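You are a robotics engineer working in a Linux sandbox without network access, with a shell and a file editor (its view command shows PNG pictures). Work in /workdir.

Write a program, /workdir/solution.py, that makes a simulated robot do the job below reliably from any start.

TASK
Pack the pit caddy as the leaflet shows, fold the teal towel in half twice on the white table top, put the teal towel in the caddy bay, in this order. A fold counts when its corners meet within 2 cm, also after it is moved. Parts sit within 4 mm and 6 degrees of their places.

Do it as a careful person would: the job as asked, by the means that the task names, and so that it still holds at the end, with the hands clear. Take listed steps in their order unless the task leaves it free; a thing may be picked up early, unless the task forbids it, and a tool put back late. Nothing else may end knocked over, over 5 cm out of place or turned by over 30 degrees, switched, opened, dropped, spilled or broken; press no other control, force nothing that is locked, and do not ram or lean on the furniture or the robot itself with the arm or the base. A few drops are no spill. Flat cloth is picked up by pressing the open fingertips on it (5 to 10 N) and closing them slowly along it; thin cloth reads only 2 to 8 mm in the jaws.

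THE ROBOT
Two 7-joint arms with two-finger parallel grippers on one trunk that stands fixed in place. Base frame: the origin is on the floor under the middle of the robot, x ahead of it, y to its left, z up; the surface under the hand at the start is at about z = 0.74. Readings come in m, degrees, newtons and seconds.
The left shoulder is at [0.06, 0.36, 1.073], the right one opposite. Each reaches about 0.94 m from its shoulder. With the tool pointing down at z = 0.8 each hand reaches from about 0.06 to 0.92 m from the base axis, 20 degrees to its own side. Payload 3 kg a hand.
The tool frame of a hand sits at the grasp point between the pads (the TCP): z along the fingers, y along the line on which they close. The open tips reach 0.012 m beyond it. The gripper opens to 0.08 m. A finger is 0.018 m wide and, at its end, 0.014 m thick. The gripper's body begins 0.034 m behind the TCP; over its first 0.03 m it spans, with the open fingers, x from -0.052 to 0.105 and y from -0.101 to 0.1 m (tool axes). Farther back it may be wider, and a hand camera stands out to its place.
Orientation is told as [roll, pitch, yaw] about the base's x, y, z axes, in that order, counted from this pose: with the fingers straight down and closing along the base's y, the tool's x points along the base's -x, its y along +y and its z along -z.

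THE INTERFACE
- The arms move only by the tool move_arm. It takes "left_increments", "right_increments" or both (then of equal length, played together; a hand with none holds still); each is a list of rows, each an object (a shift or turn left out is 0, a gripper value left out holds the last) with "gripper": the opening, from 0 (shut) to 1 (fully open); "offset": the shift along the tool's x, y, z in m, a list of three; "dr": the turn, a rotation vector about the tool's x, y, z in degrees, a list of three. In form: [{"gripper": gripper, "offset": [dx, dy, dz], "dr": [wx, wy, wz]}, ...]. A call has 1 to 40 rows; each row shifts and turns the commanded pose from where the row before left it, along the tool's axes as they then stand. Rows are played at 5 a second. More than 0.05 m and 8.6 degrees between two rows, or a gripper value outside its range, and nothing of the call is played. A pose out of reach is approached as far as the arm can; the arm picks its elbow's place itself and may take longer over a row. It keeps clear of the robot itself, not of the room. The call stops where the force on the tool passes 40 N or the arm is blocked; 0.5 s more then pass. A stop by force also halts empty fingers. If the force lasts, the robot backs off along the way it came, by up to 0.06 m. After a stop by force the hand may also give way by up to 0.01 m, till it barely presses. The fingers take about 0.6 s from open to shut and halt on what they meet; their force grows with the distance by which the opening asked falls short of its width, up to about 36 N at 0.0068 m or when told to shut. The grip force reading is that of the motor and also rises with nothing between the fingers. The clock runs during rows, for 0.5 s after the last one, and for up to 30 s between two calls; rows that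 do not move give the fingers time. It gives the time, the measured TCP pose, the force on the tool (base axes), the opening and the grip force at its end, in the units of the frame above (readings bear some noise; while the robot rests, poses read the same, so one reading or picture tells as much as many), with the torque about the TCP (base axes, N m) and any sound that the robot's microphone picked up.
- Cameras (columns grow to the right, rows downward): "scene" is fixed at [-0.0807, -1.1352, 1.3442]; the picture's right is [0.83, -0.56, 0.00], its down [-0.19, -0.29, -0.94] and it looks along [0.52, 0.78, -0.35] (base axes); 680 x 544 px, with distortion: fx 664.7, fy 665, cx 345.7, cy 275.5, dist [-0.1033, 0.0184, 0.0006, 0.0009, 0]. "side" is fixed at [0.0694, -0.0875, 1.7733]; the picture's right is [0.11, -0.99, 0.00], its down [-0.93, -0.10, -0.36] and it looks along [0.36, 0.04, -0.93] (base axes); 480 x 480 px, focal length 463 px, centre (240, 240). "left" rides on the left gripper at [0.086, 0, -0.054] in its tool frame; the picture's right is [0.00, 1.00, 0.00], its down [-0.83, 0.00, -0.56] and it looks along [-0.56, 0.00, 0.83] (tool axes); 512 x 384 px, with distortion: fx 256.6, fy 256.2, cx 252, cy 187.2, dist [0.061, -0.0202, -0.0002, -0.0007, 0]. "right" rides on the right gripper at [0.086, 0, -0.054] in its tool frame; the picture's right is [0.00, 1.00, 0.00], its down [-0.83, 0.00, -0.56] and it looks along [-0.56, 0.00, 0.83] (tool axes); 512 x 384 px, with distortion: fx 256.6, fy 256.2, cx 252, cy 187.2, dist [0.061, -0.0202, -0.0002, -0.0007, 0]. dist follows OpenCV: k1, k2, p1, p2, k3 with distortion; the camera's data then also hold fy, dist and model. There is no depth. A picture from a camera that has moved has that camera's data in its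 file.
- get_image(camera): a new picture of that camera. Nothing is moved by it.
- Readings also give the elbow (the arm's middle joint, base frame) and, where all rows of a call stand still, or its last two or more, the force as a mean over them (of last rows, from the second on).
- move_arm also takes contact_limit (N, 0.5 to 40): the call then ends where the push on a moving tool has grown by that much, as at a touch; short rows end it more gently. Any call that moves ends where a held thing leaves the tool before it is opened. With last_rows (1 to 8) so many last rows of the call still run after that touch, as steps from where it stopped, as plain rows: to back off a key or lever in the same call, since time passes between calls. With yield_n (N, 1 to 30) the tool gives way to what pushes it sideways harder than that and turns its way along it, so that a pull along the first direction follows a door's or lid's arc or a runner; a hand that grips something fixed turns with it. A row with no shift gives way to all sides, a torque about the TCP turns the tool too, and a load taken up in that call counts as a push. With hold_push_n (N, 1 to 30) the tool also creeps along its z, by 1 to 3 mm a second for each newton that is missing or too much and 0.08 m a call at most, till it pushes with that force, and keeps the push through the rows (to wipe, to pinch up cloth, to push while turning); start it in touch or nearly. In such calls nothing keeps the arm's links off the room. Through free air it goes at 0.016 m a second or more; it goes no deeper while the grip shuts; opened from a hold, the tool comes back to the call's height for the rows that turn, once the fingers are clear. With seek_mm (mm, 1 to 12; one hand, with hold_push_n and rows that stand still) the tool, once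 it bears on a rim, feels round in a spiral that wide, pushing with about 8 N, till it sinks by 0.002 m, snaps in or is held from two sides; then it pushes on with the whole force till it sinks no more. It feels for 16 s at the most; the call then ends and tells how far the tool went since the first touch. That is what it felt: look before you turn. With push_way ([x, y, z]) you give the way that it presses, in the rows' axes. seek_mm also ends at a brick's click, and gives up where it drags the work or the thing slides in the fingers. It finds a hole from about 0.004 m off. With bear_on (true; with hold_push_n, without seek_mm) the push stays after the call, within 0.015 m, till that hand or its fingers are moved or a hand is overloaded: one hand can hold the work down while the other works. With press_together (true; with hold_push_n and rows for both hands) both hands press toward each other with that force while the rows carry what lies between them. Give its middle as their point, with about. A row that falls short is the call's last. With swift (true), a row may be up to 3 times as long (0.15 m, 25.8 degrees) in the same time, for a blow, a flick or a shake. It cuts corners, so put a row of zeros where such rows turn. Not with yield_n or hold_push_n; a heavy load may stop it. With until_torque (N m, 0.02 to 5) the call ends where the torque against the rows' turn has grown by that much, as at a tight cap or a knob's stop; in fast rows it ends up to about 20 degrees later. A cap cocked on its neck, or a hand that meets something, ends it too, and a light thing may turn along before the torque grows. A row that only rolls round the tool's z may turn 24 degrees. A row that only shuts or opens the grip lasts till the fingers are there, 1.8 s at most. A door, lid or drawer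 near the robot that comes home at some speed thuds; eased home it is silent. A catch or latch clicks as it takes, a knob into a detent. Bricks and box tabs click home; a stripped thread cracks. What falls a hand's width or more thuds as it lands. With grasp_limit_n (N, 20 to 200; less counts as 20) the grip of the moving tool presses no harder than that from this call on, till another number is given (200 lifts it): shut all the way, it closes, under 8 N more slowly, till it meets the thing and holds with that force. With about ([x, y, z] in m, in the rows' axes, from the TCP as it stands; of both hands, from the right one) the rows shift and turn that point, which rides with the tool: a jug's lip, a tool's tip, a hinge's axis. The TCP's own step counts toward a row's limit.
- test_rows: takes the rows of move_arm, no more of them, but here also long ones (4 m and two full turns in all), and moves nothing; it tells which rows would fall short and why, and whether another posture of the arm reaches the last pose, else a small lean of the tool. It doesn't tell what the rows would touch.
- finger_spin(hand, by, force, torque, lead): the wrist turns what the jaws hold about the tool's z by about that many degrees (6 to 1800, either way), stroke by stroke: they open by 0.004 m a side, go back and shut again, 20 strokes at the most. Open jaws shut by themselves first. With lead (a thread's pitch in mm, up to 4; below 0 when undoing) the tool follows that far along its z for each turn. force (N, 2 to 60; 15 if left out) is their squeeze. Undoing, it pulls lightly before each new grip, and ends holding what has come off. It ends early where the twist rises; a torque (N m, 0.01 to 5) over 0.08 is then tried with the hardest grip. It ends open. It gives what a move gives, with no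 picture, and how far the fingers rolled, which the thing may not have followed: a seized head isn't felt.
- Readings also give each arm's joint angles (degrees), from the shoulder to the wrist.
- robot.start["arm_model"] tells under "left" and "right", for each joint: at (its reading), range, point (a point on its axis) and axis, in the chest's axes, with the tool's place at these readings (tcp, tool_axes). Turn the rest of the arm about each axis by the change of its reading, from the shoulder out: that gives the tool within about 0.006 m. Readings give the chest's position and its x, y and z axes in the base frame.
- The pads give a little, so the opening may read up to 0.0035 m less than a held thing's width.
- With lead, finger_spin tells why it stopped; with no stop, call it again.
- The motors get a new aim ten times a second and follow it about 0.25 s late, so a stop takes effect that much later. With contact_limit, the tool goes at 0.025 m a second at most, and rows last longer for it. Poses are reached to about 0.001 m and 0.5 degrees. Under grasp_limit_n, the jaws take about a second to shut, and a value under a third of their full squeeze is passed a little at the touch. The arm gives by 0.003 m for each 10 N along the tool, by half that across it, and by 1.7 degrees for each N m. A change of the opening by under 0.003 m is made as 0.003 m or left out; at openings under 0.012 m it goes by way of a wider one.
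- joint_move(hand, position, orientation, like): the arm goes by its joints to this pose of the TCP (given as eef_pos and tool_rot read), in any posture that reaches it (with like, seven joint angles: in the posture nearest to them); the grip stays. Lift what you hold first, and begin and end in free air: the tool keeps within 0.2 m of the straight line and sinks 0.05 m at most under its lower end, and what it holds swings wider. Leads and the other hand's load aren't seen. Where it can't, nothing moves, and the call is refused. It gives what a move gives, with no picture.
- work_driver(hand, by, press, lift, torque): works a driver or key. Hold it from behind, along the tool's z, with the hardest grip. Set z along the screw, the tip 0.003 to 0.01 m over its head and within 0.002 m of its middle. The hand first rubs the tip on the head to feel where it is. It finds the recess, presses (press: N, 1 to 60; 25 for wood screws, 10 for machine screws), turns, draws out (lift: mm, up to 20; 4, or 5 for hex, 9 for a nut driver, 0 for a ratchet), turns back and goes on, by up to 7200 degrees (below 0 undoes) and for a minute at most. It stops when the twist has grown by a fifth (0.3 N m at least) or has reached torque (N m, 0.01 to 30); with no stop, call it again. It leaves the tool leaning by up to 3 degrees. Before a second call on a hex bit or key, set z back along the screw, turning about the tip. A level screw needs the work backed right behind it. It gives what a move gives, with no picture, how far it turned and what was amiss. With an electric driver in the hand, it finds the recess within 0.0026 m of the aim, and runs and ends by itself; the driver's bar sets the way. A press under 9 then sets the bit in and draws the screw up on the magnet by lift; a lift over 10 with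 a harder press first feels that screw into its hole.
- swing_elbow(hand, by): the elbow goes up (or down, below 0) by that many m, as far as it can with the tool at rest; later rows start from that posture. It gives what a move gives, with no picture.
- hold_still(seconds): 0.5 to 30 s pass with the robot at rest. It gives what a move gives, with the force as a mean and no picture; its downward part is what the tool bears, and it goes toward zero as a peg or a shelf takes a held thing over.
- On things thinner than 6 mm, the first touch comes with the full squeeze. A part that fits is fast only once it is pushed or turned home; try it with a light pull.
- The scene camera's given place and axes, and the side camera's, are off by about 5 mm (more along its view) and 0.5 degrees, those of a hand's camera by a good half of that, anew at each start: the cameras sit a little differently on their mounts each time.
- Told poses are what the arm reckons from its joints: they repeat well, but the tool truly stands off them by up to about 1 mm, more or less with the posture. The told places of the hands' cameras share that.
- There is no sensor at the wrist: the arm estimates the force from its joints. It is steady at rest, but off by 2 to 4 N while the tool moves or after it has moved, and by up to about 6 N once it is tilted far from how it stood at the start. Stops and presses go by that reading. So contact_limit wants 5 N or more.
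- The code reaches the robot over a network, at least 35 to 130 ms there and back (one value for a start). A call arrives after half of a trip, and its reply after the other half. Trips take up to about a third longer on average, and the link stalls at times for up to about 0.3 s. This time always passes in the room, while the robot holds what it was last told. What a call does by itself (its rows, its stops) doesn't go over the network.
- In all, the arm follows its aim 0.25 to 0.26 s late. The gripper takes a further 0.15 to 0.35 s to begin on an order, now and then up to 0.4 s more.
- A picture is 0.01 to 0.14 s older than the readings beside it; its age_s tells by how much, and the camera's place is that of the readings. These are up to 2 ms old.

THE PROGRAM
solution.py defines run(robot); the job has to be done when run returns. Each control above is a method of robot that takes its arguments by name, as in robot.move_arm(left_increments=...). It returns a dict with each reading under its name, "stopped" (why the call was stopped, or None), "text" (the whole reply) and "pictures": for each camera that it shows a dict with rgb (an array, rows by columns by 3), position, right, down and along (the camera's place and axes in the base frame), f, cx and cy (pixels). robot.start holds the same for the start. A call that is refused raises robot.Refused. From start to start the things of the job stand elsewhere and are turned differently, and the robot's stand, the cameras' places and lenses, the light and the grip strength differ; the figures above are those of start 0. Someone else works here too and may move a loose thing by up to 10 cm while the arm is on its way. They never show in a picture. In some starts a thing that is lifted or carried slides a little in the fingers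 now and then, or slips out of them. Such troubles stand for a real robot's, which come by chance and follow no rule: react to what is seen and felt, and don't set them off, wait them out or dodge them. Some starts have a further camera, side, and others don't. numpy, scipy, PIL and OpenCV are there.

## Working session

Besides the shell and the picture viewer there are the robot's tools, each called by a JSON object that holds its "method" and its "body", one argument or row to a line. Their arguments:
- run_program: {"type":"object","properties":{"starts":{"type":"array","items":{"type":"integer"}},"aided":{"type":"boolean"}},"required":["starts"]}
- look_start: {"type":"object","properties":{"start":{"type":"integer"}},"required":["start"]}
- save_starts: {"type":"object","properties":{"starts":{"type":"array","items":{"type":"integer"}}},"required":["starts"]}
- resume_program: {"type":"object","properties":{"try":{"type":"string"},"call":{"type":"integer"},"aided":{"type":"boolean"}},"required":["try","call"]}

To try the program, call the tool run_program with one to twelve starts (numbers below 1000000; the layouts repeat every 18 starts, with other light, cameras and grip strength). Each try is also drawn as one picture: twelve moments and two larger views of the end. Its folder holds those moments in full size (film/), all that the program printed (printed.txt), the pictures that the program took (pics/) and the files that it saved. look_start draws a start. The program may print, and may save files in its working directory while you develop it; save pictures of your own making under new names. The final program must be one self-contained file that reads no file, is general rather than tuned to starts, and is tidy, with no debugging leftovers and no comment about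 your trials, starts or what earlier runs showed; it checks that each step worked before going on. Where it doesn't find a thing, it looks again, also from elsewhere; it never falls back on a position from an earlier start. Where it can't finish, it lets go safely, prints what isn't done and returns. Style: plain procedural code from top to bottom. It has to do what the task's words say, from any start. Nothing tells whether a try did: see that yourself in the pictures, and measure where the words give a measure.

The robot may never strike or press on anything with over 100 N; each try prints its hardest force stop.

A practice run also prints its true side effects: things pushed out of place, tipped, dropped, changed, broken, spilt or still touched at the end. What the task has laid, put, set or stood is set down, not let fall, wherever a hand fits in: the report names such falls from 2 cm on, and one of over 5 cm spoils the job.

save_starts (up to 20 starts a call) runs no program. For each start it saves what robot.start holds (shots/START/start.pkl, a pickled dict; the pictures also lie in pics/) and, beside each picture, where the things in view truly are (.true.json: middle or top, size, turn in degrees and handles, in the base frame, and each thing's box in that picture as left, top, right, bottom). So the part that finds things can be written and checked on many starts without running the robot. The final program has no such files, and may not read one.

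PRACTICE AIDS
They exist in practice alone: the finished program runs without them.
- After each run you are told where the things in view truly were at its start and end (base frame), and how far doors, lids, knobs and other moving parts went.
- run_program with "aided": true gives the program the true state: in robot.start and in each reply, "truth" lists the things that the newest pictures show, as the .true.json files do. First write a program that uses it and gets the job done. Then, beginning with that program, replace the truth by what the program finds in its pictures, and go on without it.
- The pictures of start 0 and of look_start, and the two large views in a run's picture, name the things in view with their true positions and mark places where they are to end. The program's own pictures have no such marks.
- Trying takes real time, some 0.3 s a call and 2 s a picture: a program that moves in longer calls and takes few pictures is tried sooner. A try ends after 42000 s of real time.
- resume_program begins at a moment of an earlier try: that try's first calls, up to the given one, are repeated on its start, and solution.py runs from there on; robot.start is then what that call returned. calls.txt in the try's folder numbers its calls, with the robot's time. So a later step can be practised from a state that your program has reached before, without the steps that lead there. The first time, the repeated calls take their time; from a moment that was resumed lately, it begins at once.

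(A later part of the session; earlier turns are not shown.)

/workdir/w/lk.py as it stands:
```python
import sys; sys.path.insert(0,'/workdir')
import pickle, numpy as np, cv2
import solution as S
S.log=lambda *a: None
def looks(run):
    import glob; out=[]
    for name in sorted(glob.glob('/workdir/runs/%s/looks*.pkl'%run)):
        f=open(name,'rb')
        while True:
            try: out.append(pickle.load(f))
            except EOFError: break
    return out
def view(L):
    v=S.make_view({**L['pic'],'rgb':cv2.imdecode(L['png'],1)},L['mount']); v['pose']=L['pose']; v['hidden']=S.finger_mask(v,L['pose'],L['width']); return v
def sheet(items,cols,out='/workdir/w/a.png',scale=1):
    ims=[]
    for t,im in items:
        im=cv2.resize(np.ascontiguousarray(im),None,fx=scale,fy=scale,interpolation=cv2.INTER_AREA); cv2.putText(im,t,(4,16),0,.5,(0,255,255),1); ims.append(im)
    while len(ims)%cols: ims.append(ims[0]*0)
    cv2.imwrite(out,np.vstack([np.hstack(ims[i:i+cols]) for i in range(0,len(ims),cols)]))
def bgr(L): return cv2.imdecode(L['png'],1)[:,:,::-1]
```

View /workdir/w/a.png

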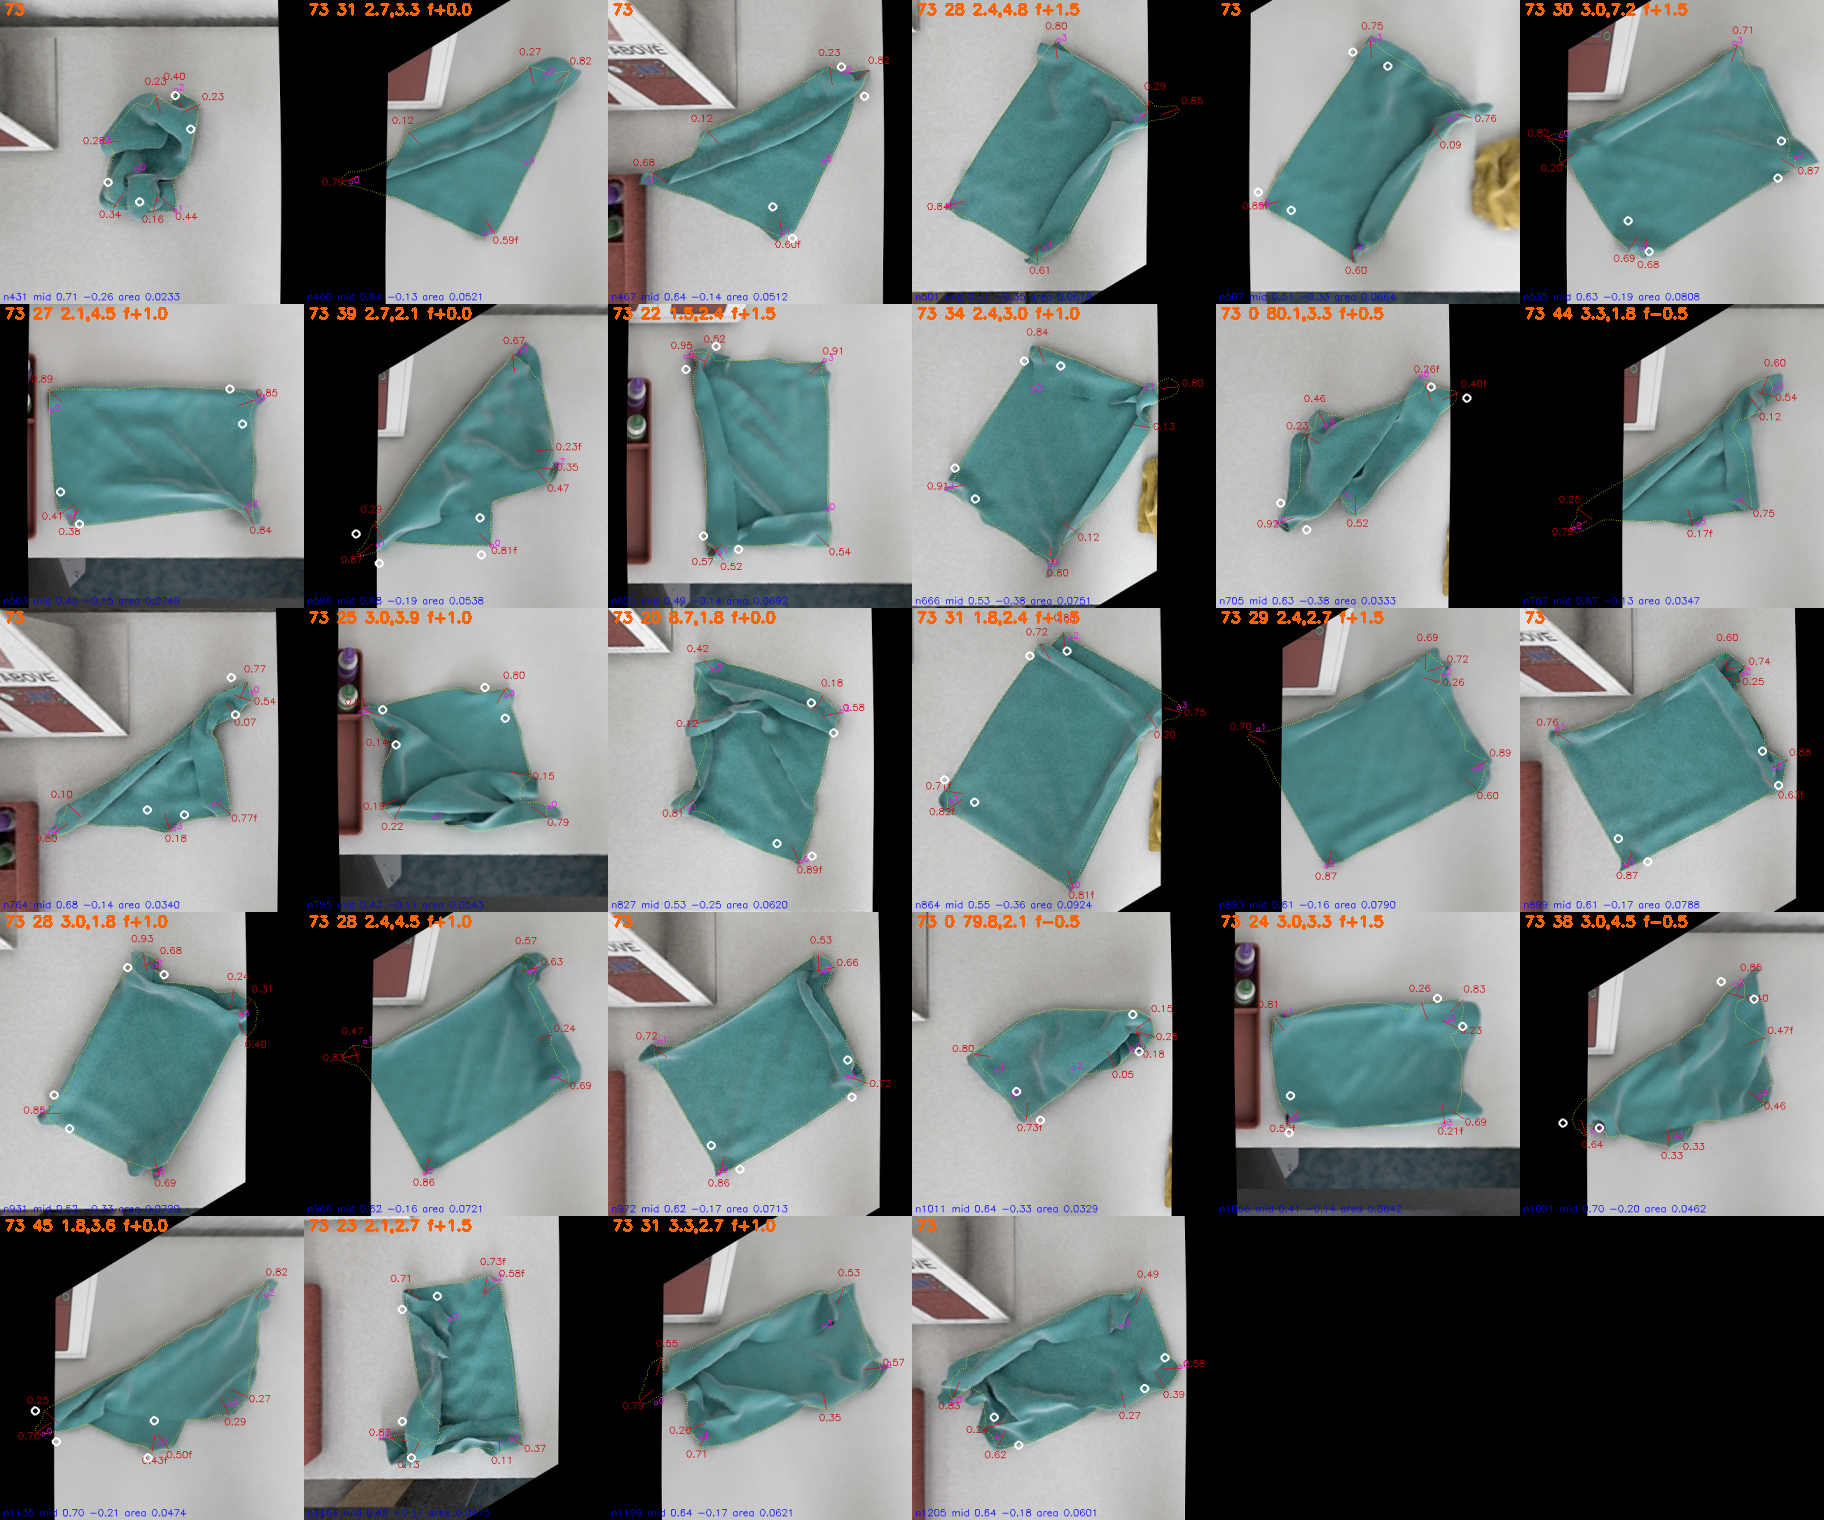

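```bash
cd /workdir; cat src/g_pack.py
```

```text
# ---------------------------------------------------------------- packing the caddy

# Where a part is held, counted from its foot: when it stands, to stand it up, and where else it may be to shift it.
GRIP_HEIGHTS = {"wheel": (0.021, 0.0125), "pack": (0.082, 0.072, 0.048, 0.024), "bottle": (0.0705, 0.044, 0.02)}
# The hand's pitch for packing. A wheel is held aslant, so that the post passes beside the hand.
PACKING_PITCHES = {"wheel": (38,), "pack": (0, 20), "bottle": (0, 20)}
SHIFTING_PITCHES, RIGHTING_PITCHES = (0, -20, 20), (42, 55, -20, -33)
GRIP_FORCE, GRIP_ROOM, RELEASE_ROOM = 25, 0.018, 0.006


def grip_at(pose, part):
    """The part as seen from the tool frame at this pose, with its width between the fingers."""
    axes = tool_axes(pose).T @ part["axes"]
    width = {"wheel": 2 * WHEEL_RADIUS, "pack": PACK_SIZE[np.abs(axes[1]).argmax()],
             "bottle": 0.0176 if stands(part) else 0.028}[part["kind"]]
    return {"width": width, **part, "foot": (part["foot"] - pose[:3]) @ tool_axes(pose), "axes": axes}


def span_of(grip):
    """How wide the part is between the open fingers, which is more than its width if it lies askew."""
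    points = part_cloud(grip)
    between = (np.abs(points[:, 0]) < 0.012) & (np.abs(points[:, 2]) < 0.011)
    return max(grip["width"], 2 * np.abs(points[between, 1]).max(initial=0) - 0.001)


def in_hand(hand, grip):
    pose = state["pose"][hand]
    return {**grip, "foot": pose[:3] + tool_axes(pose) @ grip["foot"], "axes": tool_axes(pose) @ grip["axes"]}


def holding_pose(hand, grip, goal):
    """The pose at which the held part is at the goal."""
    axes = goal["axes"] @ grip["axes"].T
    pose = pose_from(goal["foot"] - axes @ grip["foot"], axes)
    pose[5] = wrist_yaw(hand, pose, pose[5])[0]
    return pose


def rating(hand, pose, opening, room, cloud):
    """How good a pose is for the hand, if it comes down on it with room to spare; None if it won't do."""
    load = effort({hand: np.array([pose, raised(pose, 0.12)])})
    if load >= 1:
        return None
    gap = room * 0.7
    for by in (0, 0.02, 0.05):
        gap = min(gap, clearance(raised(pose, by), opening + room, cloud) + by / 50)
        if gap < room / 5:
            return None
    return gap - 0.006 * load - 2e-5 * abs(pose[5]) - 1e-4 * abs(pose[4])


def near_to(part, cloud):
    return cloud[np.linalg.norm(cloud - part["foot"], axis=1) < 0.33]


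def grasps_for(hand, part, pitches, cloud):
    """Poses in which a hand can take the part, the best first, without those that have failed twice."""
    axis, heights = part["axes"][:, 2], GRIP_HEIGHTS[part["kind"]]
    heights = heights[:1] if stands(part) else heights[1:] if pitches == SHIFTING_PITCHES else heights[1:2]
    first = heading(part["axes"][:, 0] if stands(part) else axis)
    any_yaw = pitches == SHIFTING_PITCHES or (stands(part) and part["kind"] != "pack")
    cloud, rated = near_to(part, cloud), []
    for height, yaw, pitch in lattice(heights, first + np.arange(0, 360, 10 if any_yaw else 180), pitches):
        place = np.maximum(part["foot"] + axis * height, [-1, -1, state["table"] + 0.018])
        pose = np.r_[place, 0, pitch, wrist_yaw(hand, place, yaw)[0]]
        grip = grip_at(pose, part)
        opening = span_of(grip)
        failures = sum(length((pose - old)[:3]) < 0.008 and length((pose - old)[3:]) < 15 for old in state["failed"])
        value = rating(hand, pose, opening, GRIP_ROOM, cloud) if opening + GRIP_ROOM < 0.08 and failures < 2 else None
        if value is not None:
            rated.append((value - opening + grip["width"] - 0.02 * (heights[0] - height), pose))
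    return [pose for _, pose in sorted(rated, key=lambda pair: -pair[0])]


def puts_for(hand, grip, goals, cloud):
    """The goals to which the hand can bring the held part, each with the hand's pose there, the best first."""
    rated = []
    for goal in goals:
        pose = holding_pose(hand, grip, goal)
        if abs(pose[3]) < 5 and abs(pose[4]) < 72:
            value = rating(hand, pose, grip["width"], RELEASE_ROOM, near_to(goal, cloud))
            if value is not None:
                rated.append((value - goal["cost"], goal, pose))
    return [(goal, pose) for _, goal, pose in sorted(rated, key=lambda entry: -entry[0])]


def carry_height(start, end, cloud):
    """A height at which the hand and its part pass over everything between two poses."""
    lowest = POST_TOP + 0.015 + max(start[2], end[2] if abs(start[4] - end[4]) > 5 else 0) - state["table"]
    for height in np.arange(lowest, SAFE_HEIGHT, 0.03):
        if all(clearance(at_height(pose, height), 0.08, cloud) > 0.015 for pose in segment(start, end, 12)):
            return height
    return SAFE_HEIGHT


def plan_transfer(robot, hand, part, goals, pitches):
    """How a hand can bring the part to one of the goals: its grasp, that goal and the height between; or None."""
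    cloud = obstacles([part])
    grasps, tests = grasps_for(hand, part, pitches, cloud), 0
    while grasps and goals and tests < 16:
        grasp = grasps[0]
        grasps = [other for other in grasps if np.abs(other - grasp).max() > 12 or length((other - grasp)[:3]) > 0.02]
        tests += 1
        if not in_reach(robot, {hand: [at_height(grasp, 0.2), grasp]}):
            continue
        for goal, put in puts_for(hand, grip_at(grasp, part), goals, cloud)[:7:2]:
            height = carry_height(grasp, put, cloud)
            above = at_height(grasp, height)
            tests += 1
            if in_reach(robot, {hand: [above, grasp, above, at_height(put, height), put]}):
                return grasp, goal, height
    return None


def nothing_moved(view):
    """Whether the loose parts that show in this view are still where they were found."""
    for part in state["parts"]:
        distance = np.linalg.norm(middle_of(part) - view["at"])
        nearer = [part_cloud(other) for other in state["parts"]
                  if np.linalg.norm(middle_of(other) - view["at"]) < distance - 1e-6]
        if distance < 0.35 and part_likeness([covered(view, nearer + packed_clouds())], part,
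                                             in_view=0.12, unseen=1.0) < 0.25:
            return False
    return True


def holds(hand, grip):
    return abs(state["width"][hand] + 0.001 - grip["width"]) < 0.004


def let_go(robot, hand, height):
    """Opens the fingers a little and draws the hand straight up to this height."""
    set_jaws(robot, hand, state["width"][hand] + RELEASE_ROOM + 0.001)
    go(robot, hand, raised(state["aim"][hand], 0.025), step=0.01)
    go(robot, hand, at_height(state["aim"][hand], height))


def pick_up(robot, hand, part, grasp, height):
    """Takes the part and lifts it; returns how it sits in the hand, or None."""
    grip, hover = grip_at(grasp, part), at_height(grasp, max(height, 0.2))
    hover[4] = max(hover[4], 0)
    state["failed"].append(grasp)
    if hop(robot, {hand: hover}, opening=span_of(grip) + GRIP_ROOM):
        return None
    for over in (max(0.04, state["table"] + 0.095 - grasp[2]), 0.0):
        view = look(robot, hand)
        part, share = refit([view], part)
        if share < 0.3 or part_likeness([view], part) < 0.35 or (over and not nothing_moved(view)):
            return None
        grasp = holding_pose(hand, grip, part)
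        trust_readings(hand)
        pace = {"step": 0.02} if over else {"step": 0.003, "contact_limit": 8}
        if go(robot, hand, raised(grasp, over), **pace):
            return None
    width = set_jaws(robot, hand, 0, grasp_limit_n=GRIP_FORCE) + 0.001
    if not grip["width"] - 0.004 < width < span_of(grip) + 0.004:
        let_go(robot, hand, height)
        return None
    grip = grip_at(state["pose"][hand], {**part, "width": width})
    grip["foot"][1] = 0.0
    seen, share = refit([look(robot, hand)], in_hand(hand, grip), (0.002, 0.0002, 0, 0, 0, 0), turn(grasp[5]))
    if share > 0.5:
        grip = grip_at(state["pose"][hand], seen)
    if go(robot, hand, raised(grasp, 0.03), step=0.015) is None:
        go(robot, hand, at_height(grasp, height))
    state["failed"].pop()
    return grip


def check_grip(view, hand, grip):
    """How the part sits in the hand now that it may have slid; None if it is gone."""
    if not holds(hand, grip):
        return None
    frame = turn(state["pose"][hand][5])
    seen, share = refit([view], in_hand(hand, grip), (0.0003, 0, 0.004, 0, 0, 0), frame, (12, 6, 3, 2))
    for leeway in ((0.004, 0.002, 0.004, 0, 0, 0), (0.004, 0, 0.004, 0, 8, 0)):
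        freer, better = refit([view], seen, leeway, frame, (16, 10, 6, 3, 2))
        if better > max(share + 0.15, 0.5):
            seen, share = freer, better
    return grip_at(state["pose"][hand], seen) if share > 0.4 else grip


def carry(robot, hand, grip, goal, height):
    """Brings the held part over the goal; False if it is lost or the arm doesn't get there."""
    for _ in range(3):
        if not holds(hand, grip):
            return False
        if go(robot, hand, at_height(state["aim"][hand], height),
              at_height(holding_pose(hand, grip, goal), height)) is None:
            return True
    return False


def set_down(robot, hand, grip, goal, height):
    """Carries the held part to a free place on the table, or as far as the arm gets, and leaves it there."""
    arrived = carry(robot, hand, grip, goal, height)
    grip = check_grip(look(robot, hand), hand, grip)
    if grip is not None:
        put = holding_pose(hand, grip, goal)
        if arrived:
            go(robot, hand, raised(put, 0.02), step=0.02)
        go(robot, hand, at_height(state["aim"][hand], put[2] - state["table"] - 0.004), contact_limit=6)
        let_go(robot, hand, height)


def seat_goal(seat, spin, lift):
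    """The part in its seat, turned about its axis and released a little over its rest."""
    part = seated(seat)
    return {**part, "foot": part["foot"] + UP * lift, "axes": turn(spin) @ part["axes"],
            "spin": spin, "lift": lift, "cost": 0.3 * lift}


def insert(robot, grip, seat, goal, height):
    """Lowers the left hand's part into its seat. Returns whether it went in, and the grip if it is still held."""
    clear = seat["rim"] - seat["rest"] - goal["lift"]
    for nudge in ((0, 0), (0, 0), (1, 0), (-1, 0), (0, 1), (0, -1)):
        if not carry(robot, "left", grip, goal, height):
            break
        for close in (False, True):
            view = look(robot, "left")
            grip = check_grip(view, "left", grip)
            if grip is None:
                return False, None
            if not follow_caddy(covered(view, [part_cloud(in_hand("left", grip))]), search=not close) and not close:
                return False, grip
            goal = seat_goal(seat, goal["spin"], goal["lift"])
            put = holding_pose("left", grip, goal) + np.r_[0.0015 * np.array(nudge), 0, 0, 0, 0]
            trust_readings("left")
            if np.linalg.norm(put[:2] - state["aim"]["left"][:2]) > 0.004:
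                go(robot, "left", np.r_[put[:2], state["aim"]["left"][2], put[3:]])
            go(robot, "left", raised(put, clear + (0.004 if close else 0.012)), step=0.02)
        for push in (6, 10):
            go(robot, "left", raised(put, 0 if goal["lift"] else -0.002), contact_limit=push)
            if state["pose"]["left"][2] < put[2] + 0.003 and holds("left", grip):
                return True, grip
    return False, grip if holds("left", grip) else None


def free_places(part, count=6):
    """Points on the bare table, near the caddy and far from other things, where there is room for the part."""
    cells = table_cells(0.03)
    cells = cells[cells[:, 2] == state["table"]]
    round_about = cells[:, None] + np.vstack([arc(0.07, 0, count=8), np.zeros(3)])
    white = np.nan_to_num([sample(layer(view, "white"), project(view, round_about)) for view in state["views"]])
    cells = cells[white.max(axis=0).min(axis=1) > 0.5]
    room = cKDTree(obstacles([part])[:, :2]).query(cells[:, :2])[0]
    merit = np.minimum(room, 0.13) - 0.15 * np.linalg.norm(cells - in_caddy([0.03, -0.25]), axis=1)
    merit[room < (0.045 if stands(part) else 0.065)] = -np.inf
    places = []
    while len(places) < count and np.isfinite(merit).any():
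        places.append(cells[merit.argmax()])
        merit[np.linalg.norm(cells - places[-1], axis=1) < 0.05] = -np.inf
    return places


def transfer(robot, part, goals, pitches):
    """Has one of the hands bring the part to one of the goals on the table; False if neither can."""
    for hand in HANDS:
        if goals and grasps_for(hand, part, pitches, obstacles([part])):
            hop(robot, {OTHER[hand]: rest_pose(OTHER[hand])})
            plan = plan_transfer(robot, hand, part, goals, pitches)
            if plan:
                grip = pick_up(robot, hand, part, plan[0], plan[2])
                if grip is not None:
                    set_down(robot, hand, grip, *plan[1:])
                return True
    return False


def shift(robot, part, least):
    """Stands the part where it can be taken for packing, or lays it where it can be stood up.

    A standing part goes at least so far. A wheel is laid flat by setting it on its rim, nearly level.
    """
    kind, cloud, places = part["kind"], obstacles([part]), free_places(part)

    def goals_for(axes, height):
        return [{**resting_at(part, place, turn(yaw) @ axes, height), "cost": 0.0005 * rank}
                for rank, place in enumerate(places) for yaw in range(0, 360, 30)]

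    standing = goals_for(np.eye(3), HEIGHTS[kind] / 2)
    if kind == "pack":
        standing = [goal for goal in standing if grasps_for("left", goal, PACKING_PITCHES[kind], cloud)]
    else:
        standing = [goal for first in range(0, len(standing), 12) for goal in standing[first:first + 12]
                    * bool(grasps_for("left", standing[first], PACKING_PITCHES[kind], cloud))]
    if stands(part):
        return transfer(robot, part, [goal for goal in standing if length(goal["foot"] - part["foot"]) >= least],
                        SHIFTING_PITCHES)
    if kind == "wheel":
        standing = goals_for(turn(0, 25), 0.024) + goals_for(turn(0, 155), 0.024)
    if transfer(robot, part, standing, RIGHTING_PITCHES):
        return True
    level = CADDY_FLOOR * (np.abs(caddy_spots(middle_of(part))) < CADDY_HALF).all()
    lying = [goal for goal in goals_for(part["axes"], middle_of(part)[2] - state["table"] - level)
             if any(puts_for("left", grip_at(grasp, goal), standing[:24], cloud)
                    for grasp in grasps_for("left", goal, RIGHTING_PITCHES, cloud))]
    return transfer(robot, part, lying, SHIFTING_PITCHES)


def make_room(robot, parts):
    """Shifts one of these parts, which can't be packed from where they are, or else a part next to one."""
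    def distance(other):
        return min(length(other["foot"] - part["foot"]) for part in parts)

    for part in sorted(state["parts"], key=distance):
        least = 0.06 if distance(part) else 0.02 * (part["kind"] != "pack")
        if distance(part) < 0.17 and shift(robot, part, least):
            return


def fill_seat(robot, seat):
    """One attempt at bringing a fitting part into the seat."""
    unwind(robot)
    survey(robot)
    hop(robot, {"right": rest_pose("right")})
    kind = seat["kind"]
    fitting = [part for part in state["parts"] if (part["kind"], part["colour"]) == (kind, seat["colour"])]
    goals = [seat_goal(seat, spin, lift) for spin in range(0, 360, 180 if kind == "pack" else 10)
             for lift in ((0.0, 0.004, 0.008, 0.012, 0.015) if kind == "wheel" else (0.0,))]
    for part in sorted(filter(stands, fitting), key=lambda part: np.linalg.norm(part["foot"][:2] - state["caddy"][:2])):
        plan = plan_transfer(robot, "left", part, goals, PACKING_PITCHES[kind])
        if plan:
            break
    else:
        if fitting:
            make_room(robot, fitting)
        return
    grasp, goal, height = plan
    grip = pick_up(robot, "left", part, grasp, height)
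    if grip is None:
        return
    went_in, grip = insert(robot, grip, seat, goal, height)
    if went_in:
        let_go(robot, "left", 0.18)
        view = look(robot, "left")
        follow_caddy(covered(view, [part_cloud(seated(seat))]), search=False)
        seen, _ = refit([view], seated(seat), (0.002, 0.002, 0.002, 0, 0, 2))
        seat["filled"] = part_likeness([view], seen, above=0.01 if kind == "wheel" else 0.05) > 0.4
    elif grip is not None:
        set_down(robot, "left", grip, part, height)


def pack_caddy(robot):
    for seat in state["seats"]:
        for _ in range(16):
            fill_seat(robot, seat)
            if seat["filled"]:
                break
        else:
            raise Unfinished(f"a {seat['colour']} {seat['kind']} could not be packed")
    state["parts"] = []
```

```bash
cd /workdir/runs; grep -n "fill_seat\|> shift\|shift ->" 102_start70/log.txt | cut -c1-150 | head -40; echo;  grep -n "fill_seat ->\|> fill_seat\|> shift" 102_start79/log.txt | cut -c1-110 | sed -n 9,30p
```

```text
7:   7    6.6 > fill_seat  seat(dark wheel 0.004)
32:  35   49.6 fill_seat -> None cpu3.1
33:  35   49.6 > fill_seat  seat(dark wheel 0.029)
39:  41   63.3  > shift  <dark wheel [568.3 176.1 740. ] z[0. 0.] y-0 s0.92> 0.02
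55:  60   91.7  shift -> True 
56:  60   91.7 fill_seat -> None cpu3.4
57:  60   91.7 > fill_seat  seat(dark wheel 0.029)
73:  80  128.2 fill_seat -> None cpu2.6
74:  80  128.2 > fill_seat  seat(dark wheel 0.029)
99: 112  177.9 fill_seat -> None cpu3.1
100: 112  177.9 > fill_seat  seat(dark wheel 0.054)
105: 118  189.6  > shift  <dark wheel [467.8 180.4 740. ] z[0. 0.] y-0 s0.92> 0.02
121: 137  215.7  shift -> True 
122: 137  215.7 fill_seat -> None cpu3.0
123: 137  215.7 > fill_seat  seat(dark wheel 0.054)
147: 168  262.7 fill_seat -> None cpu2.8
148: 168  262.7 > fill_seat  seat(dark wheel 0.079)
152: 174  275.1  > shift  <dark wheel [616.1 201.3 740. ] z[0. 0.] y-0 s0.93> 0.02
168: 194  303.3  shift -> True 
169: 194  303.3 fill_seat -> None cpu2.8
170: 194  303.3 > fill_seat  seat(dark wheel 0.079)
193: 222  341.6 fill_seat -> None cpu2.6
194: 222  341.6 > fill_seat  seat(blue pack 0.004)
210: 240  368.4 fill_seat -> None cpu2.2
211: 240  368.4 > fill_seat  seat(blue pack 0.004)
234: 268  404.2 fill_seat -> None cpu2.7
235: 268  404.2 > fill_seat  seat(blue pack 0.004)
251: 286  430.3 fill_seat -> None cpu1.1
252: 286  430.3 > fill_seat  seat(blue pack 0.004)
255: 292  444.3  > shift  <blue pack [558.9  55.5 763.5] z[ 54.8 -16.8] y73 s0.76> 0
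262: 299  456.6  shift -> True cpu2.0
263: 299  456.6 fill_seat -> None cpu4.6
264: 299  456.6 > fill_seat  seat(blue pack 0.004)
267: 307  474.6  > shift  <blue pack [558.7  54.7 763.5] z[ 54.9 -16.4] y73 s0.79> 0
274: 314  486.1  shift -> True cpu1.9
275: 314  486.1 fill_seat -> None cpu4.5
276: 314  486.1 > fill_seat  seat(blue pack 0.004)
279: 322  504.1  > shift  <blue pack [558.5  55.  763.5] z[ 54.9 -16.2] y74 s0.77> 0
286: 329  515.6  shift -> True cpu2.0
287: 329  515.6 fill_seat -> None cpu4.6

125: 138  180.0 fill_seat -> None cpu3.0
126: 138  180.0 > fill_seat  seat(dark wheel 0.079)
130: 142  187.1  > shift  <dark wheel [508.6  66.3 740. ] z[0. 0.] y-0 s1.00> 0.02
147: 161  212.7 fill_seat -> None cpu2.8
148: 161  212.7 > fill_seat  seat(dark wheel 0.079)
172: 191  251.9 fill_seat -> None cpu1.5
173: 191  251.9 > fill_seat  seat(blue pack 0.004)
196: 217  282.1 fill_seat -> None cpu1.5
197: 217  282.1 > fill_seat  seat(blue pack 0.004)
220: 243  313.8 fill_seat -> None cpu1.5
221: 243  313.8 > fill_seat  seat(purple bottle 0.004)
244: 268  343.1 fill_seat -> None cpu1.1
245: 268  343.1 > fill_seat  seat(green bottle 0.004)
281: 308  388.4 fill_seat -> None cpu1.5
282: 308  388.4 > fill_seat  seat(yellow bottle 0.004)
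308: 335  422.4 fill_seat -> None cpu1.0
309: 335  422.4 > fill_seat  seat(red bottle 0.004)
326: 352  447.2 fill_seat -> None 
327: 352  447.2 > fill_seat  seat(red bottle 0.004)
336: 373  510.4 fill_seat -> None cpu34.2
337: 373  510.4 > fill_seat  seat(red bottle 0.004)
345: 394  576.7 fill_seat -> None cpu34.2
```

```bash
cd /workdir/runs; sed -n '194,210p;235,263p' 102_start70/log.txt | cut -c1-330; echo; sed -n '309,336p' 102_start79/log.txt | cut -c1-330
```

```text
 222  341.6 > fill_seat  seat(blue pack 0.004)
 225  345.6   refit_caddy [view225l] [0.5091 0.3808 0.7616] -> [[0.5092 0.3805 0.7518], 0.9934] 
 227  350.1  survey  -> None 2 [<blue pack [524.9  57.9 740. ] z[0. 0.] y80 s0.83>, <blue pack [440.4  75.6 740. ] z[0. 0.] y119 s0.78>, <purple bottle [412.8 -31.8 740. ] z[0. 0.] y-0 s0.63>, <green bottle [603.4   8.9 740. ] z[0. 0.] y0 s0.61>, <yellow bottle [659.7  94.8 740. ] z[0. 0.] y-0 s0.68>, <red bottle [467.   -8.1 74
 229  354.3   in_reach -> True 
 230  354.3   in_reach -> True 
 230  354.3  plan_transfer -> [[  0.4404   0.0756   0.822    0.       0.     -60.5752], <blue pack [603.4 365.8 744. ] z[0. 0.] y91>, 0.215] 
 230  354.3  > pick_up  left <blue pack [440.4  75.6 740. ] z[0. 0.] y119 s0.78> [  0.4404   0.0756   0.822    0.       0.     -60.5752] 0.215
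 233  359.1   likeness [view233l] <blue pack [440.6  75.3 740. ] z[0. 0.] y119 s0.78> 0.9044
 233  359.1   nothing_moved -> True 
 235  360.8   likeness [view235l] <blue pack [441.   74.9 740. ] z[0. 0.] y120 s0.78> 0.8261
 236  360.8   move None [] [l, [0.4414 0.0748 0.8212], [ 0.5 -1.8  2.4], 0.0651]
 237  366.0   set_jaws  left 0 -> 0.0472 
 240  367.3   STOP stopped in row 3 (left hand): the held thing left the tool; the commanded pose is now the measured one [] [l, [0.4409 0.0753 0.9427], [-0.4 -0.9  0.6], 0]
 240  368.4  pick_up -> <blue pack [-0.1 -0.1 81.3] z[0.3 0.2] y-0 s0.78> 
 240  368.4  > insert  <blue pack [-0.1 -0.1 81.3] z[0.3 0.2] y-0 s0.78> seat(blue pack 0.004) <blue pack [603.4 365.8 744. ] z[0. 0.] y91> 0.215
 240  368.4  insert -> [False, None] 
 240  368.4 fill_seat -> None cpu2.2
 268  404.2 > fill_seat  seat(blue pack 0.004)
 271  409.8   refit_caddy [view271l] [0.5095 0.3811 0.6791] -> [[0.5092 0.381  0.7397], 0.9828] 
 273  412.9  survey  -> None 2 [<blue pack [524.6  58.2 740. ] z[0. 0.] y80 s0.68>, <purple bottle [412.8 -31.2 740. ] z[0. 0.] y0 s0.65>, <green bottle [603.5   9.4 740. ] z[0. 0.] y0 s0.60>, <yellow bottle [659.3  95.1 740. ] z[0. 0.] y-0 s0.70>, <red bottle [466.7  -7.4 740. ] z[0. 0.] y-0 s0.73>] 
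 275  416.7   in_reach -> True 
 276  416.7   in_reach -> True 
 276  416.7  plan_transfer -> [[   0.5246    0.0582    0.822     0.        0.     -100.145 ], <blue pack [603.9 324.2 744. ] z[0. 0.] y91>, 0.215] 
 276  416.7  > pick_up  left <blue pack [524.6  58.2 740. ] z[0. 0.] y80 s0.68> [   0.5246    0.0582    0.822     0.        0.     -100.145 ] 0.215
 279  421.1   likeness [view279l] <blue pack [524.8  57.3 740. ] z[0. 0.] y79 s0.68> 0.9592
 279  421.1   nothing_moved -> True 
 281  422.8   likeness [view281l] <blue pack [524.7  57.  740. ] z[0. 0.] y79 s0.68> 0.9986
 282  422.8   move None [] [l, [0.5255 0.0573 0.8214], [0.3 0.1 2.3], 0.0651]
 283  427.9   set_jaws  left 0 -> 0.0472 
 286  429.1   STOP stopped in row 3 (left hand): the held thing left the tool; the commanded pose is now the measured one [] [l, [0.5248 0.0569 0.9557], [0.2 0.  0.5], 0.0371]
 286  430.3  pick_up -> <blue pack [-0.6 -0.1 81.4] z[0.2 0.2] y-0 s0.68> 
 286  430.3  > insert  <blue pack [-0.6 -0.1 81.4] z[0.2 0.2] y-0 s0.68> seat(blue pack 0.004) <blue pack [603.9 324.2 744. ] z[0. 0.] y91> 0.215
 286  430.3  insert -> [False, None] 
 286  430.3 fill_seat -> None cpu1.1
 286  430.3 > fill_seat  seat(blue pack 0.004)
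 289  435.0   refit_caddy [view289l] [0.5092 0.381  0.7397] -> [[0.5097 0.3807 0.7665], 0.9914] 
 291  439.3  survey  -> None 2 [<blue pack [558.9  55.5 763.5] z[ 54.8 -16.8] y73 s0.76>, <purple bottle [413.3 -31.6 740. ] z[0. 0.] y0 s0.62>, <green bottle [603.9   9.3 740. ] z[0. 0.] y-0 s0.69>, <yellow bottle [659.7  94.7 740. ] z[0. 0.] y0 s0.71>, <red bottle [467.2  -7.9 740. ] z[0. 0.] y0 s0.73>] cpu2.6
 292  444.3  > shift  <blue pack [558.9  55.5 763.5] z[ 54.8 -16.8] y73 s0.76> 0
 294  447.7    in_reach -> True 
 295  447.7    in_reach -> True 
 295  447.7   plan_transfer -> [[   0.5818    0.0485    0.7635    0.       20.     -206.9988], <blue pack [556.4 137.5 763.5] z[-55.8 -12.9] y-77 s0.76>, 0.1565] 
 295  447.7   > pick_up  left <blue pack [558.9  55.5 763.5] z[ 54.8 -16.8] y73 s0.76> [   0.5818    0.0485    0.7635    0.       20.     -206.9988] 0.1565
 299  456.6    likeness [view299l] <blue pack [558.5  54.5 763.5] z[ 55.1 -15.8] y74 s0.76> 0
 299  456.6   pick_up -> None 
 299  456.6  shift -> True cpu2.0
 299  456.6 fill_seat -> None cpu4.6

 335  422.4 > fill_seat  seat(red bottle 0.004)
 338  426.3  UNWIND unwind left [0.091, 0.2639, 1.384] [0.07, 0.3619, 1.399] [ 113.   22. -126.  128.   12.   85.  -21.] [ -7. -13.  -1. 129.  -2.  84.  -7.]
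 340  433.1   refit_caddy [view340l] [0.4602 0.3303 0.3966] -> [[0.4586 0.3315 0.2692], 1] 
 340  433.1  survey  -> None 1 [<red bottle [329.   58.1 740. ] z[0. 0.] y0 s0.70>] 
 342  434.4   in_reach -> True 
 343  434.4   in_reach -> True 
 343  434.4  plan_transfer -> [[ 0.329   0.0581  0.8105  0.      0.     -0.    ], <red bottle [526.5 359.9 744. ] z[0. 0.] y60>, 0.2035] 
 343  434.4  > pick_up  left <red bottle [329.   58.1 740. ] z[0. 0.] y0 s0.70> [ 0.329   0.0581  0.8105  0.      0.     -0.    ] 0.2035
 345  437.9   likeness [view345l] <red bottle [328.7  57.4 740. ] z[0. 0.] y0 s0.70> 0.8697
 345  437.9   nothing_moved -> True 
 347  439.6   likeness [view347l] <red bottle [329.   57.2 740. ] z[0. 0.] y0 s0.70> 0.9727
 348  439.6   move None [] [l, [0.33  0.058 0.81 ], [1.4 0.4 0.6], 0.0359]
 349  444.5   set_jaws  left 0 -> 0.0172 
 352  445.8   STOP stopped in row 3 (left hand): the held thing left the tool; the commanded pose is now the measured one [heard: thud] [l, [0.3285 0.0577 0.9439], [ 0.9  0.6 -0.3], 0.009]
 352  447.2  pick_up -> <red bottle [ 0.9  0.1 70.2] z[0.  0.1] y180 s0.70> 
 352  447.2  > insert  <red bottle [ 0.9  0.1 70.2] z[0.  0.1] y180 s0.70> seat(red bottle 0.004) <red bottle [526.5 359.9 744. ] z[0. 0.] y60> 0.2035
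 352  447.2  insert -> [False, None] 
 352  447.2 fill_seat -> None 
 352  447.2 > fill_seat  seat(red bottle 0.004)
 353  447.2   move None [heard: thud, thud] [l, [0.4984 0.1119 1.0706], [1.  0.7 0.8], 0.08] [r, [ 0.4597 -0.5197  1.0802], [ 1.4 -0.6 -0.7], 0.08]
 354  449.4   refit_caddy [view354l] [0.4586 0.3315 0.2692] -> [[0.4592 0.3308 0.3564], 0.9848] 
 366  491.1  survey  -> None 6 [<red bottle [696.1 143.9 740. ] z[0. 0.] y-0 s0.36>] cpu33.9
 369  504.8   in_reach -> True 
 370  504.8   in_reach -> True 
 370  504.8  plan_transfer -> [[ 0.6961  0.1439  0.8105  0.      0.     -0.    ], <red bottle [527.  359.3 744. ] z[0. 0.] y-70>, 0.2035] 
 370  504.8  > pick_up  left <red bottle [696.1 143.9 740. ] z[0. 0.] y-0 s0.36> [ 0.6961  0.1439  0.8105  0.      0.     -0.    ] 0.2035
 373  510.4  pick_up -> None 
 373  510.4 fill_seat -> None cpu34.2
```

```bash
cd /workdir; awk '/^def likeness/,/^def heap_cloud/' src/e_find.py | head -90; grep -n "^def survey" -A42 src/f_survey.py | cut -d- -f2-; cd w; cat > t51.py <<'E'
from lk import *
Ls=[L for L in looks('102_start70') if L['n'] in(291,299,314)]+looks('102_start70')[-2:-1]
sheet([(str(L['n']),bgr(L)) for L in Ls],2)
E
python3 t51.py; grep "> pick_up\|pick_up ->\|likeness" ../runs/102_start70/log.txt | tail -32 | cut -c1-170
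```

```text
def likeness(views, groups, feet, axes, in_view=0.03, unseen=0.0):
    """How well each pose (feet, axes) of a thing agrees with the views, from 0 to 1.

    A group is (points, their normals, layer name, whether that layer should be high).
    Where less than the share in_view of a group shows, the rest counts as unseen.
    """
    product = np.ones(len(feet))
    for points, normals, name, wanted in groups:
        total, weight = np.zeros(len(feet)), np.zeros(len(feet))
        where = feet[:, None] + points @ axes.transpose(0, 2, 1)
        facing = normals @ axes.transpose(0, 2, 1)
        for view in views:
            value = sample(layer(view, name), project(view, where))
            share = np.maximum(np.sum(facing * unit(view["at"] - where), axis=-1) - 0.15, 0) * np.isfinite(value)
            total += np.sum(share * np.nan_to_num(value if wanted else 1 - value), axis=1)
            weight += share.sum(axis=1)
        missing = np.maximum(in_view * len(points) - weight, 0)
        product *= (total + unseen * missing) / (weight + missing)
    return product


def flat(points):
    return np.asarray(points, float), np.tile(UP, (len(points), 1))


def round_side(radius, heights, count=12):
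    points = np.vstack([arc(radius, z, count=count) for z in heights])
    return points, unit(points * [1, 1, 0])


def joined(*patches):
    return np.vstack([patch[0] for patch in patches]), np.vstack([patch[1] for patch in patches])


def box_face(axis, sign, points):
    points = np.insert(np.asarray(points, float), axis, sign * PACK_SIZE[axis] / 2, axis=1)
    return points + UP * PACK_SIZE[2] / 2, np.tile(sign * np.eye(3)[axis], (len(points), 1))


def part_looks(kind, colour):
    """Patches on a part's surface and what they look like."""
    if kind == "wheel":
        tyre, dish = arc(0.0255, WHEEL_HEIGHT, count=16), arc(0.016, WHEEL_HEIGHT - 0.002, count=12)
        under = [(points * [1, 1, -1] + UP * WHEEL_HEIGHT, -flat(points)[1]) for points in (tyre, dish)]
        return [(*joined(flat(tyre), under[0], round_side(WHEEL_RADIUS, [0.007, 0.018])), "dark", True),
                (*joined(flat(dish), under[1]), "white", True)]
    if kind == "pack":
        faces = [box_face(1, sign, lattice([-0.009, 0.009], [-0.043, -0.02, 0.02, 0.043])) for sign in (-1, 1)]
        faces += [box_face(2, sign, lattice([-0.009, 0.009], [-0.02, -0.007, 0.007, 0.02])) for sign in (-1, 1)]
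        faces += [box_face(0, sign, lattice([-0.02, 0.0, 0.02], [-0.043, -0.02, 0.043])) for sign in (-1, 1)]
        labels = [box_face(0, sign, lattice([-0.015, 0.0, 0.015], [-0.007, 0.019, 0.035])) for sign in (-1, 1)]
        corners = lattice([-0.021, 0.021], [-0.032, 0.032], [0.096])
        return [(*joined(*faces), colour, True), (*joined(*labels, flat(corners)), colour, False)]
    cap = joined(round_side(0.008, [0.063, 0.071], 8), flat(arc(0.005, 0.074, count=8)))
    shoulder = arc(0.0125, 0.0545, count=12)
    plain = joined(round_side(0.014, [0.008, 0.022]), (shoulder, unit(shoulder * [1, 1, 0] + 0.015 * UP)))
    return [(*joined(cap, round_side(0.0135, [0.035, 0.045])), colour, True), (*cap, colour, True),
            (*plain, "white", True)]


def part_edges(kind, colour, foot, axes, view):
    """The edges by which a part is fitted in a view."""
    eye = (view["at"] - foot) @ axes
    toward = heading(eye)
    edges = []

    def add(points, shift, name="pale", least=0.12):
        edges.append((project(view, foot + points @ axes.T), project(view, foot + (points + shift) @ axes.T),
                      name, least))

    def outward(points):
        return unit(points * [1, 1, 0]) * 0.001

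    if kind == "wheel":
        face = WHEEL_HEIGHT if eye[2] > WHEEL_HEIGHT / 2 else 0.0
        dish = arc(DISH_RADIUS, face, count=72)
        add(dish, -outward(dish), least=0.25)
    elif kind == "pack":
        sign = np.sign(eye[0])
        label = np.c_[np.full(4, sign * PACK_SIZE[0] / 2), LABEL]
        least = 0.2 if sign * unit(eye - label.mean(axis=0))[0] > 0.2 else np.inf
        for a, b in zip(label, np.roll(label, 1, axis=0)):
            add(segment(a, b, 12)[1:-1], (label.mean(axis=0) - (a + b) / 2) * 0.05, least=least)
        shows = np.sign(eye - UP * PACK_SIZE[2] / 2) * (np.abs(eye - UP * PACK_SIZE[2] / 2) > PACK_SIZE / 2)
        for along in range(3):
            i, j = (along + 1) % 3, (along + 2) % 3
            for a, b in lattice([-1, 1], [-1, 1]):
                corner = a * np.eye(3)[i] + b * np.eye(3)[j]
                line = (corner * (PACK_SIZE / 2 - PACK_ROUNDING) + UP * PACK_SIZE[2] / 2
                        + segment(-0.4, 0.4, 10)[:, None] * PACK_SIZE[along] * np.eye(3)[along])
109:def survey(robot):
    """Finds the caddy, the parts that are still loose and the heaps of cloth."""
    wanted = Counter((seat["kind"], seat["colour"]) for seat in state["seats"] if not seat["filled"])
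    views, found = [], {key: [] for key in wanted}

    def in_doubt(key):
        return sum(part["score"] > 0.55 for part in found[key]) < wanted[key]

    for hand, pose in viewpoints():
        view = look_from(robot, hand, pose)
        if not views:
            follow_caddy(view)
        views.append(covered(view, packed_clouds()))
        cells = table_cells(0.004)
        for key, some in product(wanted, (views, views[-1:])[:len(views)]):
            if in_doubt(key):
                found[key] = max(found[key], find_parts(some, *key, wanted[key], cells),
                                 key=lambda parts: sum(part["score"] for part in parts))
        if not any(map(in_doubt, wanted)):
            break
    state["parts"] = [part for parts in found.values() for part in parts]
    state["heaps"]["towel"] = heap_cloud(views, "teal", table_cells(0.012), 0.075)
    state["views"] = views
 358  571.4   pick_up -> None 
 366  585.5   > pick_up  left <blue pack [558.8  55.3 763.5] z[ 54.8 -16.7] y73 s0.77> [  0.5818   0.0483   0.7635   0.     -20.     -36.9482] 0.1565
 369  591.3    likeness [view369l] <blue pack [559.   54.9 763.5] z[ 54.8 -16.9] y73 s0.77> 0
 369  591.3   pick_up -> None 
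 377  606.8   > pick_up  right <blue pack [558.7  54.8 763.5] z[ 54.9 -16.4] y73 s0.78> [  0.5817   0.048    0.7635   0.      20.     153.4042] 0.1565
 381  614.7    likeness [view381r] <blue pack [559.2  54.9 763.5] z[ 55.1 -15.7] y74 s0.78> 0
 381  614.7   pick_up -> None 
 391  635.2   > pick_up  right <blue pack [558.6  55.1 763.5] z[ 54.8 -16.8] y73 s0.77> [  0.5815   0.0481   0.7635   0.      20.     152.9538] 0.1565
 395  642.9    likeness [view395r] <blue pack [558.7  54.9 763.5] z[ 55.2 -15.5] y74 s0.77> 0
 395  642.9   pick_up -> None 
 405  661.3   > pick_up  right <blue pack [558.9  55.3 763.5] z[ 54.7 -17.1] y73 s0.77> [  0.5818   0.0482   0.7635   0.       0.     152.6623] 0.1565
 409  669.8    likeness [view409r] <blue pack [556.8  55.7 763.5] z[ 55.2 -15.2] y75 s0.77> 0
 409  669.8   pick_up -> None 
 419  689.7   > pick_up  right <blue pack [559.   56.3 763.5] z[ 54.7 -17.1] y73 s0.75> [  0.5819   0.0491   0.7635   0.       0.     152.607 ] 0.1565
 423  697.3    likeness [view423r] <blue pack [557.6  55.6 763.5] z[ 55.1 -15.6] y74 s0.75> 0
 423  697.3   pick_up -> None 
 433  717.4   > pick_up  right <blue pack [558.6  55.1 763.5] z[ 54.9 -16.4] y73 s0.78> [  0.5816   0.0482   0.7635   0.      20.     133.3659] 0.1565
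 436  723.8    likeness [view436r] <blue pack [558.8  55.7 763.5] z[ 55.  -15.9] y74 s0.78> 0
 436  723.8   pick_up -> None 
 447  745.8   > pick_up  left <green bottle [603.9   9.3 740. ] z[0. 0.] y-0 s0.71> [ 0.6039  0.0093  0.8105  0.      0.     -0.    ] 0.2035
 450  750.4    likeness [view450l] <green bottle [603.7   8.6 740. ] z[0. 0.] y-0 s0.71> 0.7955
 452  752.1    likeness [view452l] <green bottle [603.9   8.9 740. ] z[0. 0.] y-0 s0.71> 0.9673
 457  758.9   pick_up -> <green bottle [-0.2  0.1 71.1] z[-0.1 -0.1] y180 s0.71> 
 472  784.5   > pick_up  left <blue pack [558.7  54.6 763.5] z[ 54.9 -16.3] y73 s0.82> [  0.5817   0.0478   0.7635   0.       0.     -16.5116] 0.1565
 475  789.4    likeness [view475l] <blue pack [558.9  54.5 763.5] z[ 55.  -16.1] y74 s0.82> 0
 475  789.4   pick_up -> None 
 483  805.2   > pick_up  left <blue pack [558.4  55.1 763.5] z[ 54.9 -16.4] y73 s0.82> [  0.5814   0.0482   0.7635   0.       0.     -16.594 ] 0.1565
 486  810.2    likeness [view486l] <blue pack [558.6  54.6 763.5] z[ 55.  -15.9] y74 s0.82> 0
 486  810.2   pick_up -> None 
 494  825.3   > pick_up  left <blue pack [558.7  54.6 763.5] z[ 55.  -16.1] y74 s0.82> [  0.6048   0.0411   0.7635   0.     -20.     -16.3387] 0.1565
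 497  829.9    likeness [view497l] <blue pack [559.   54.1 763.5] z[ 55.  -15.9] y74 s0.82> 0
 497  829.9   pick_up -> None 
```

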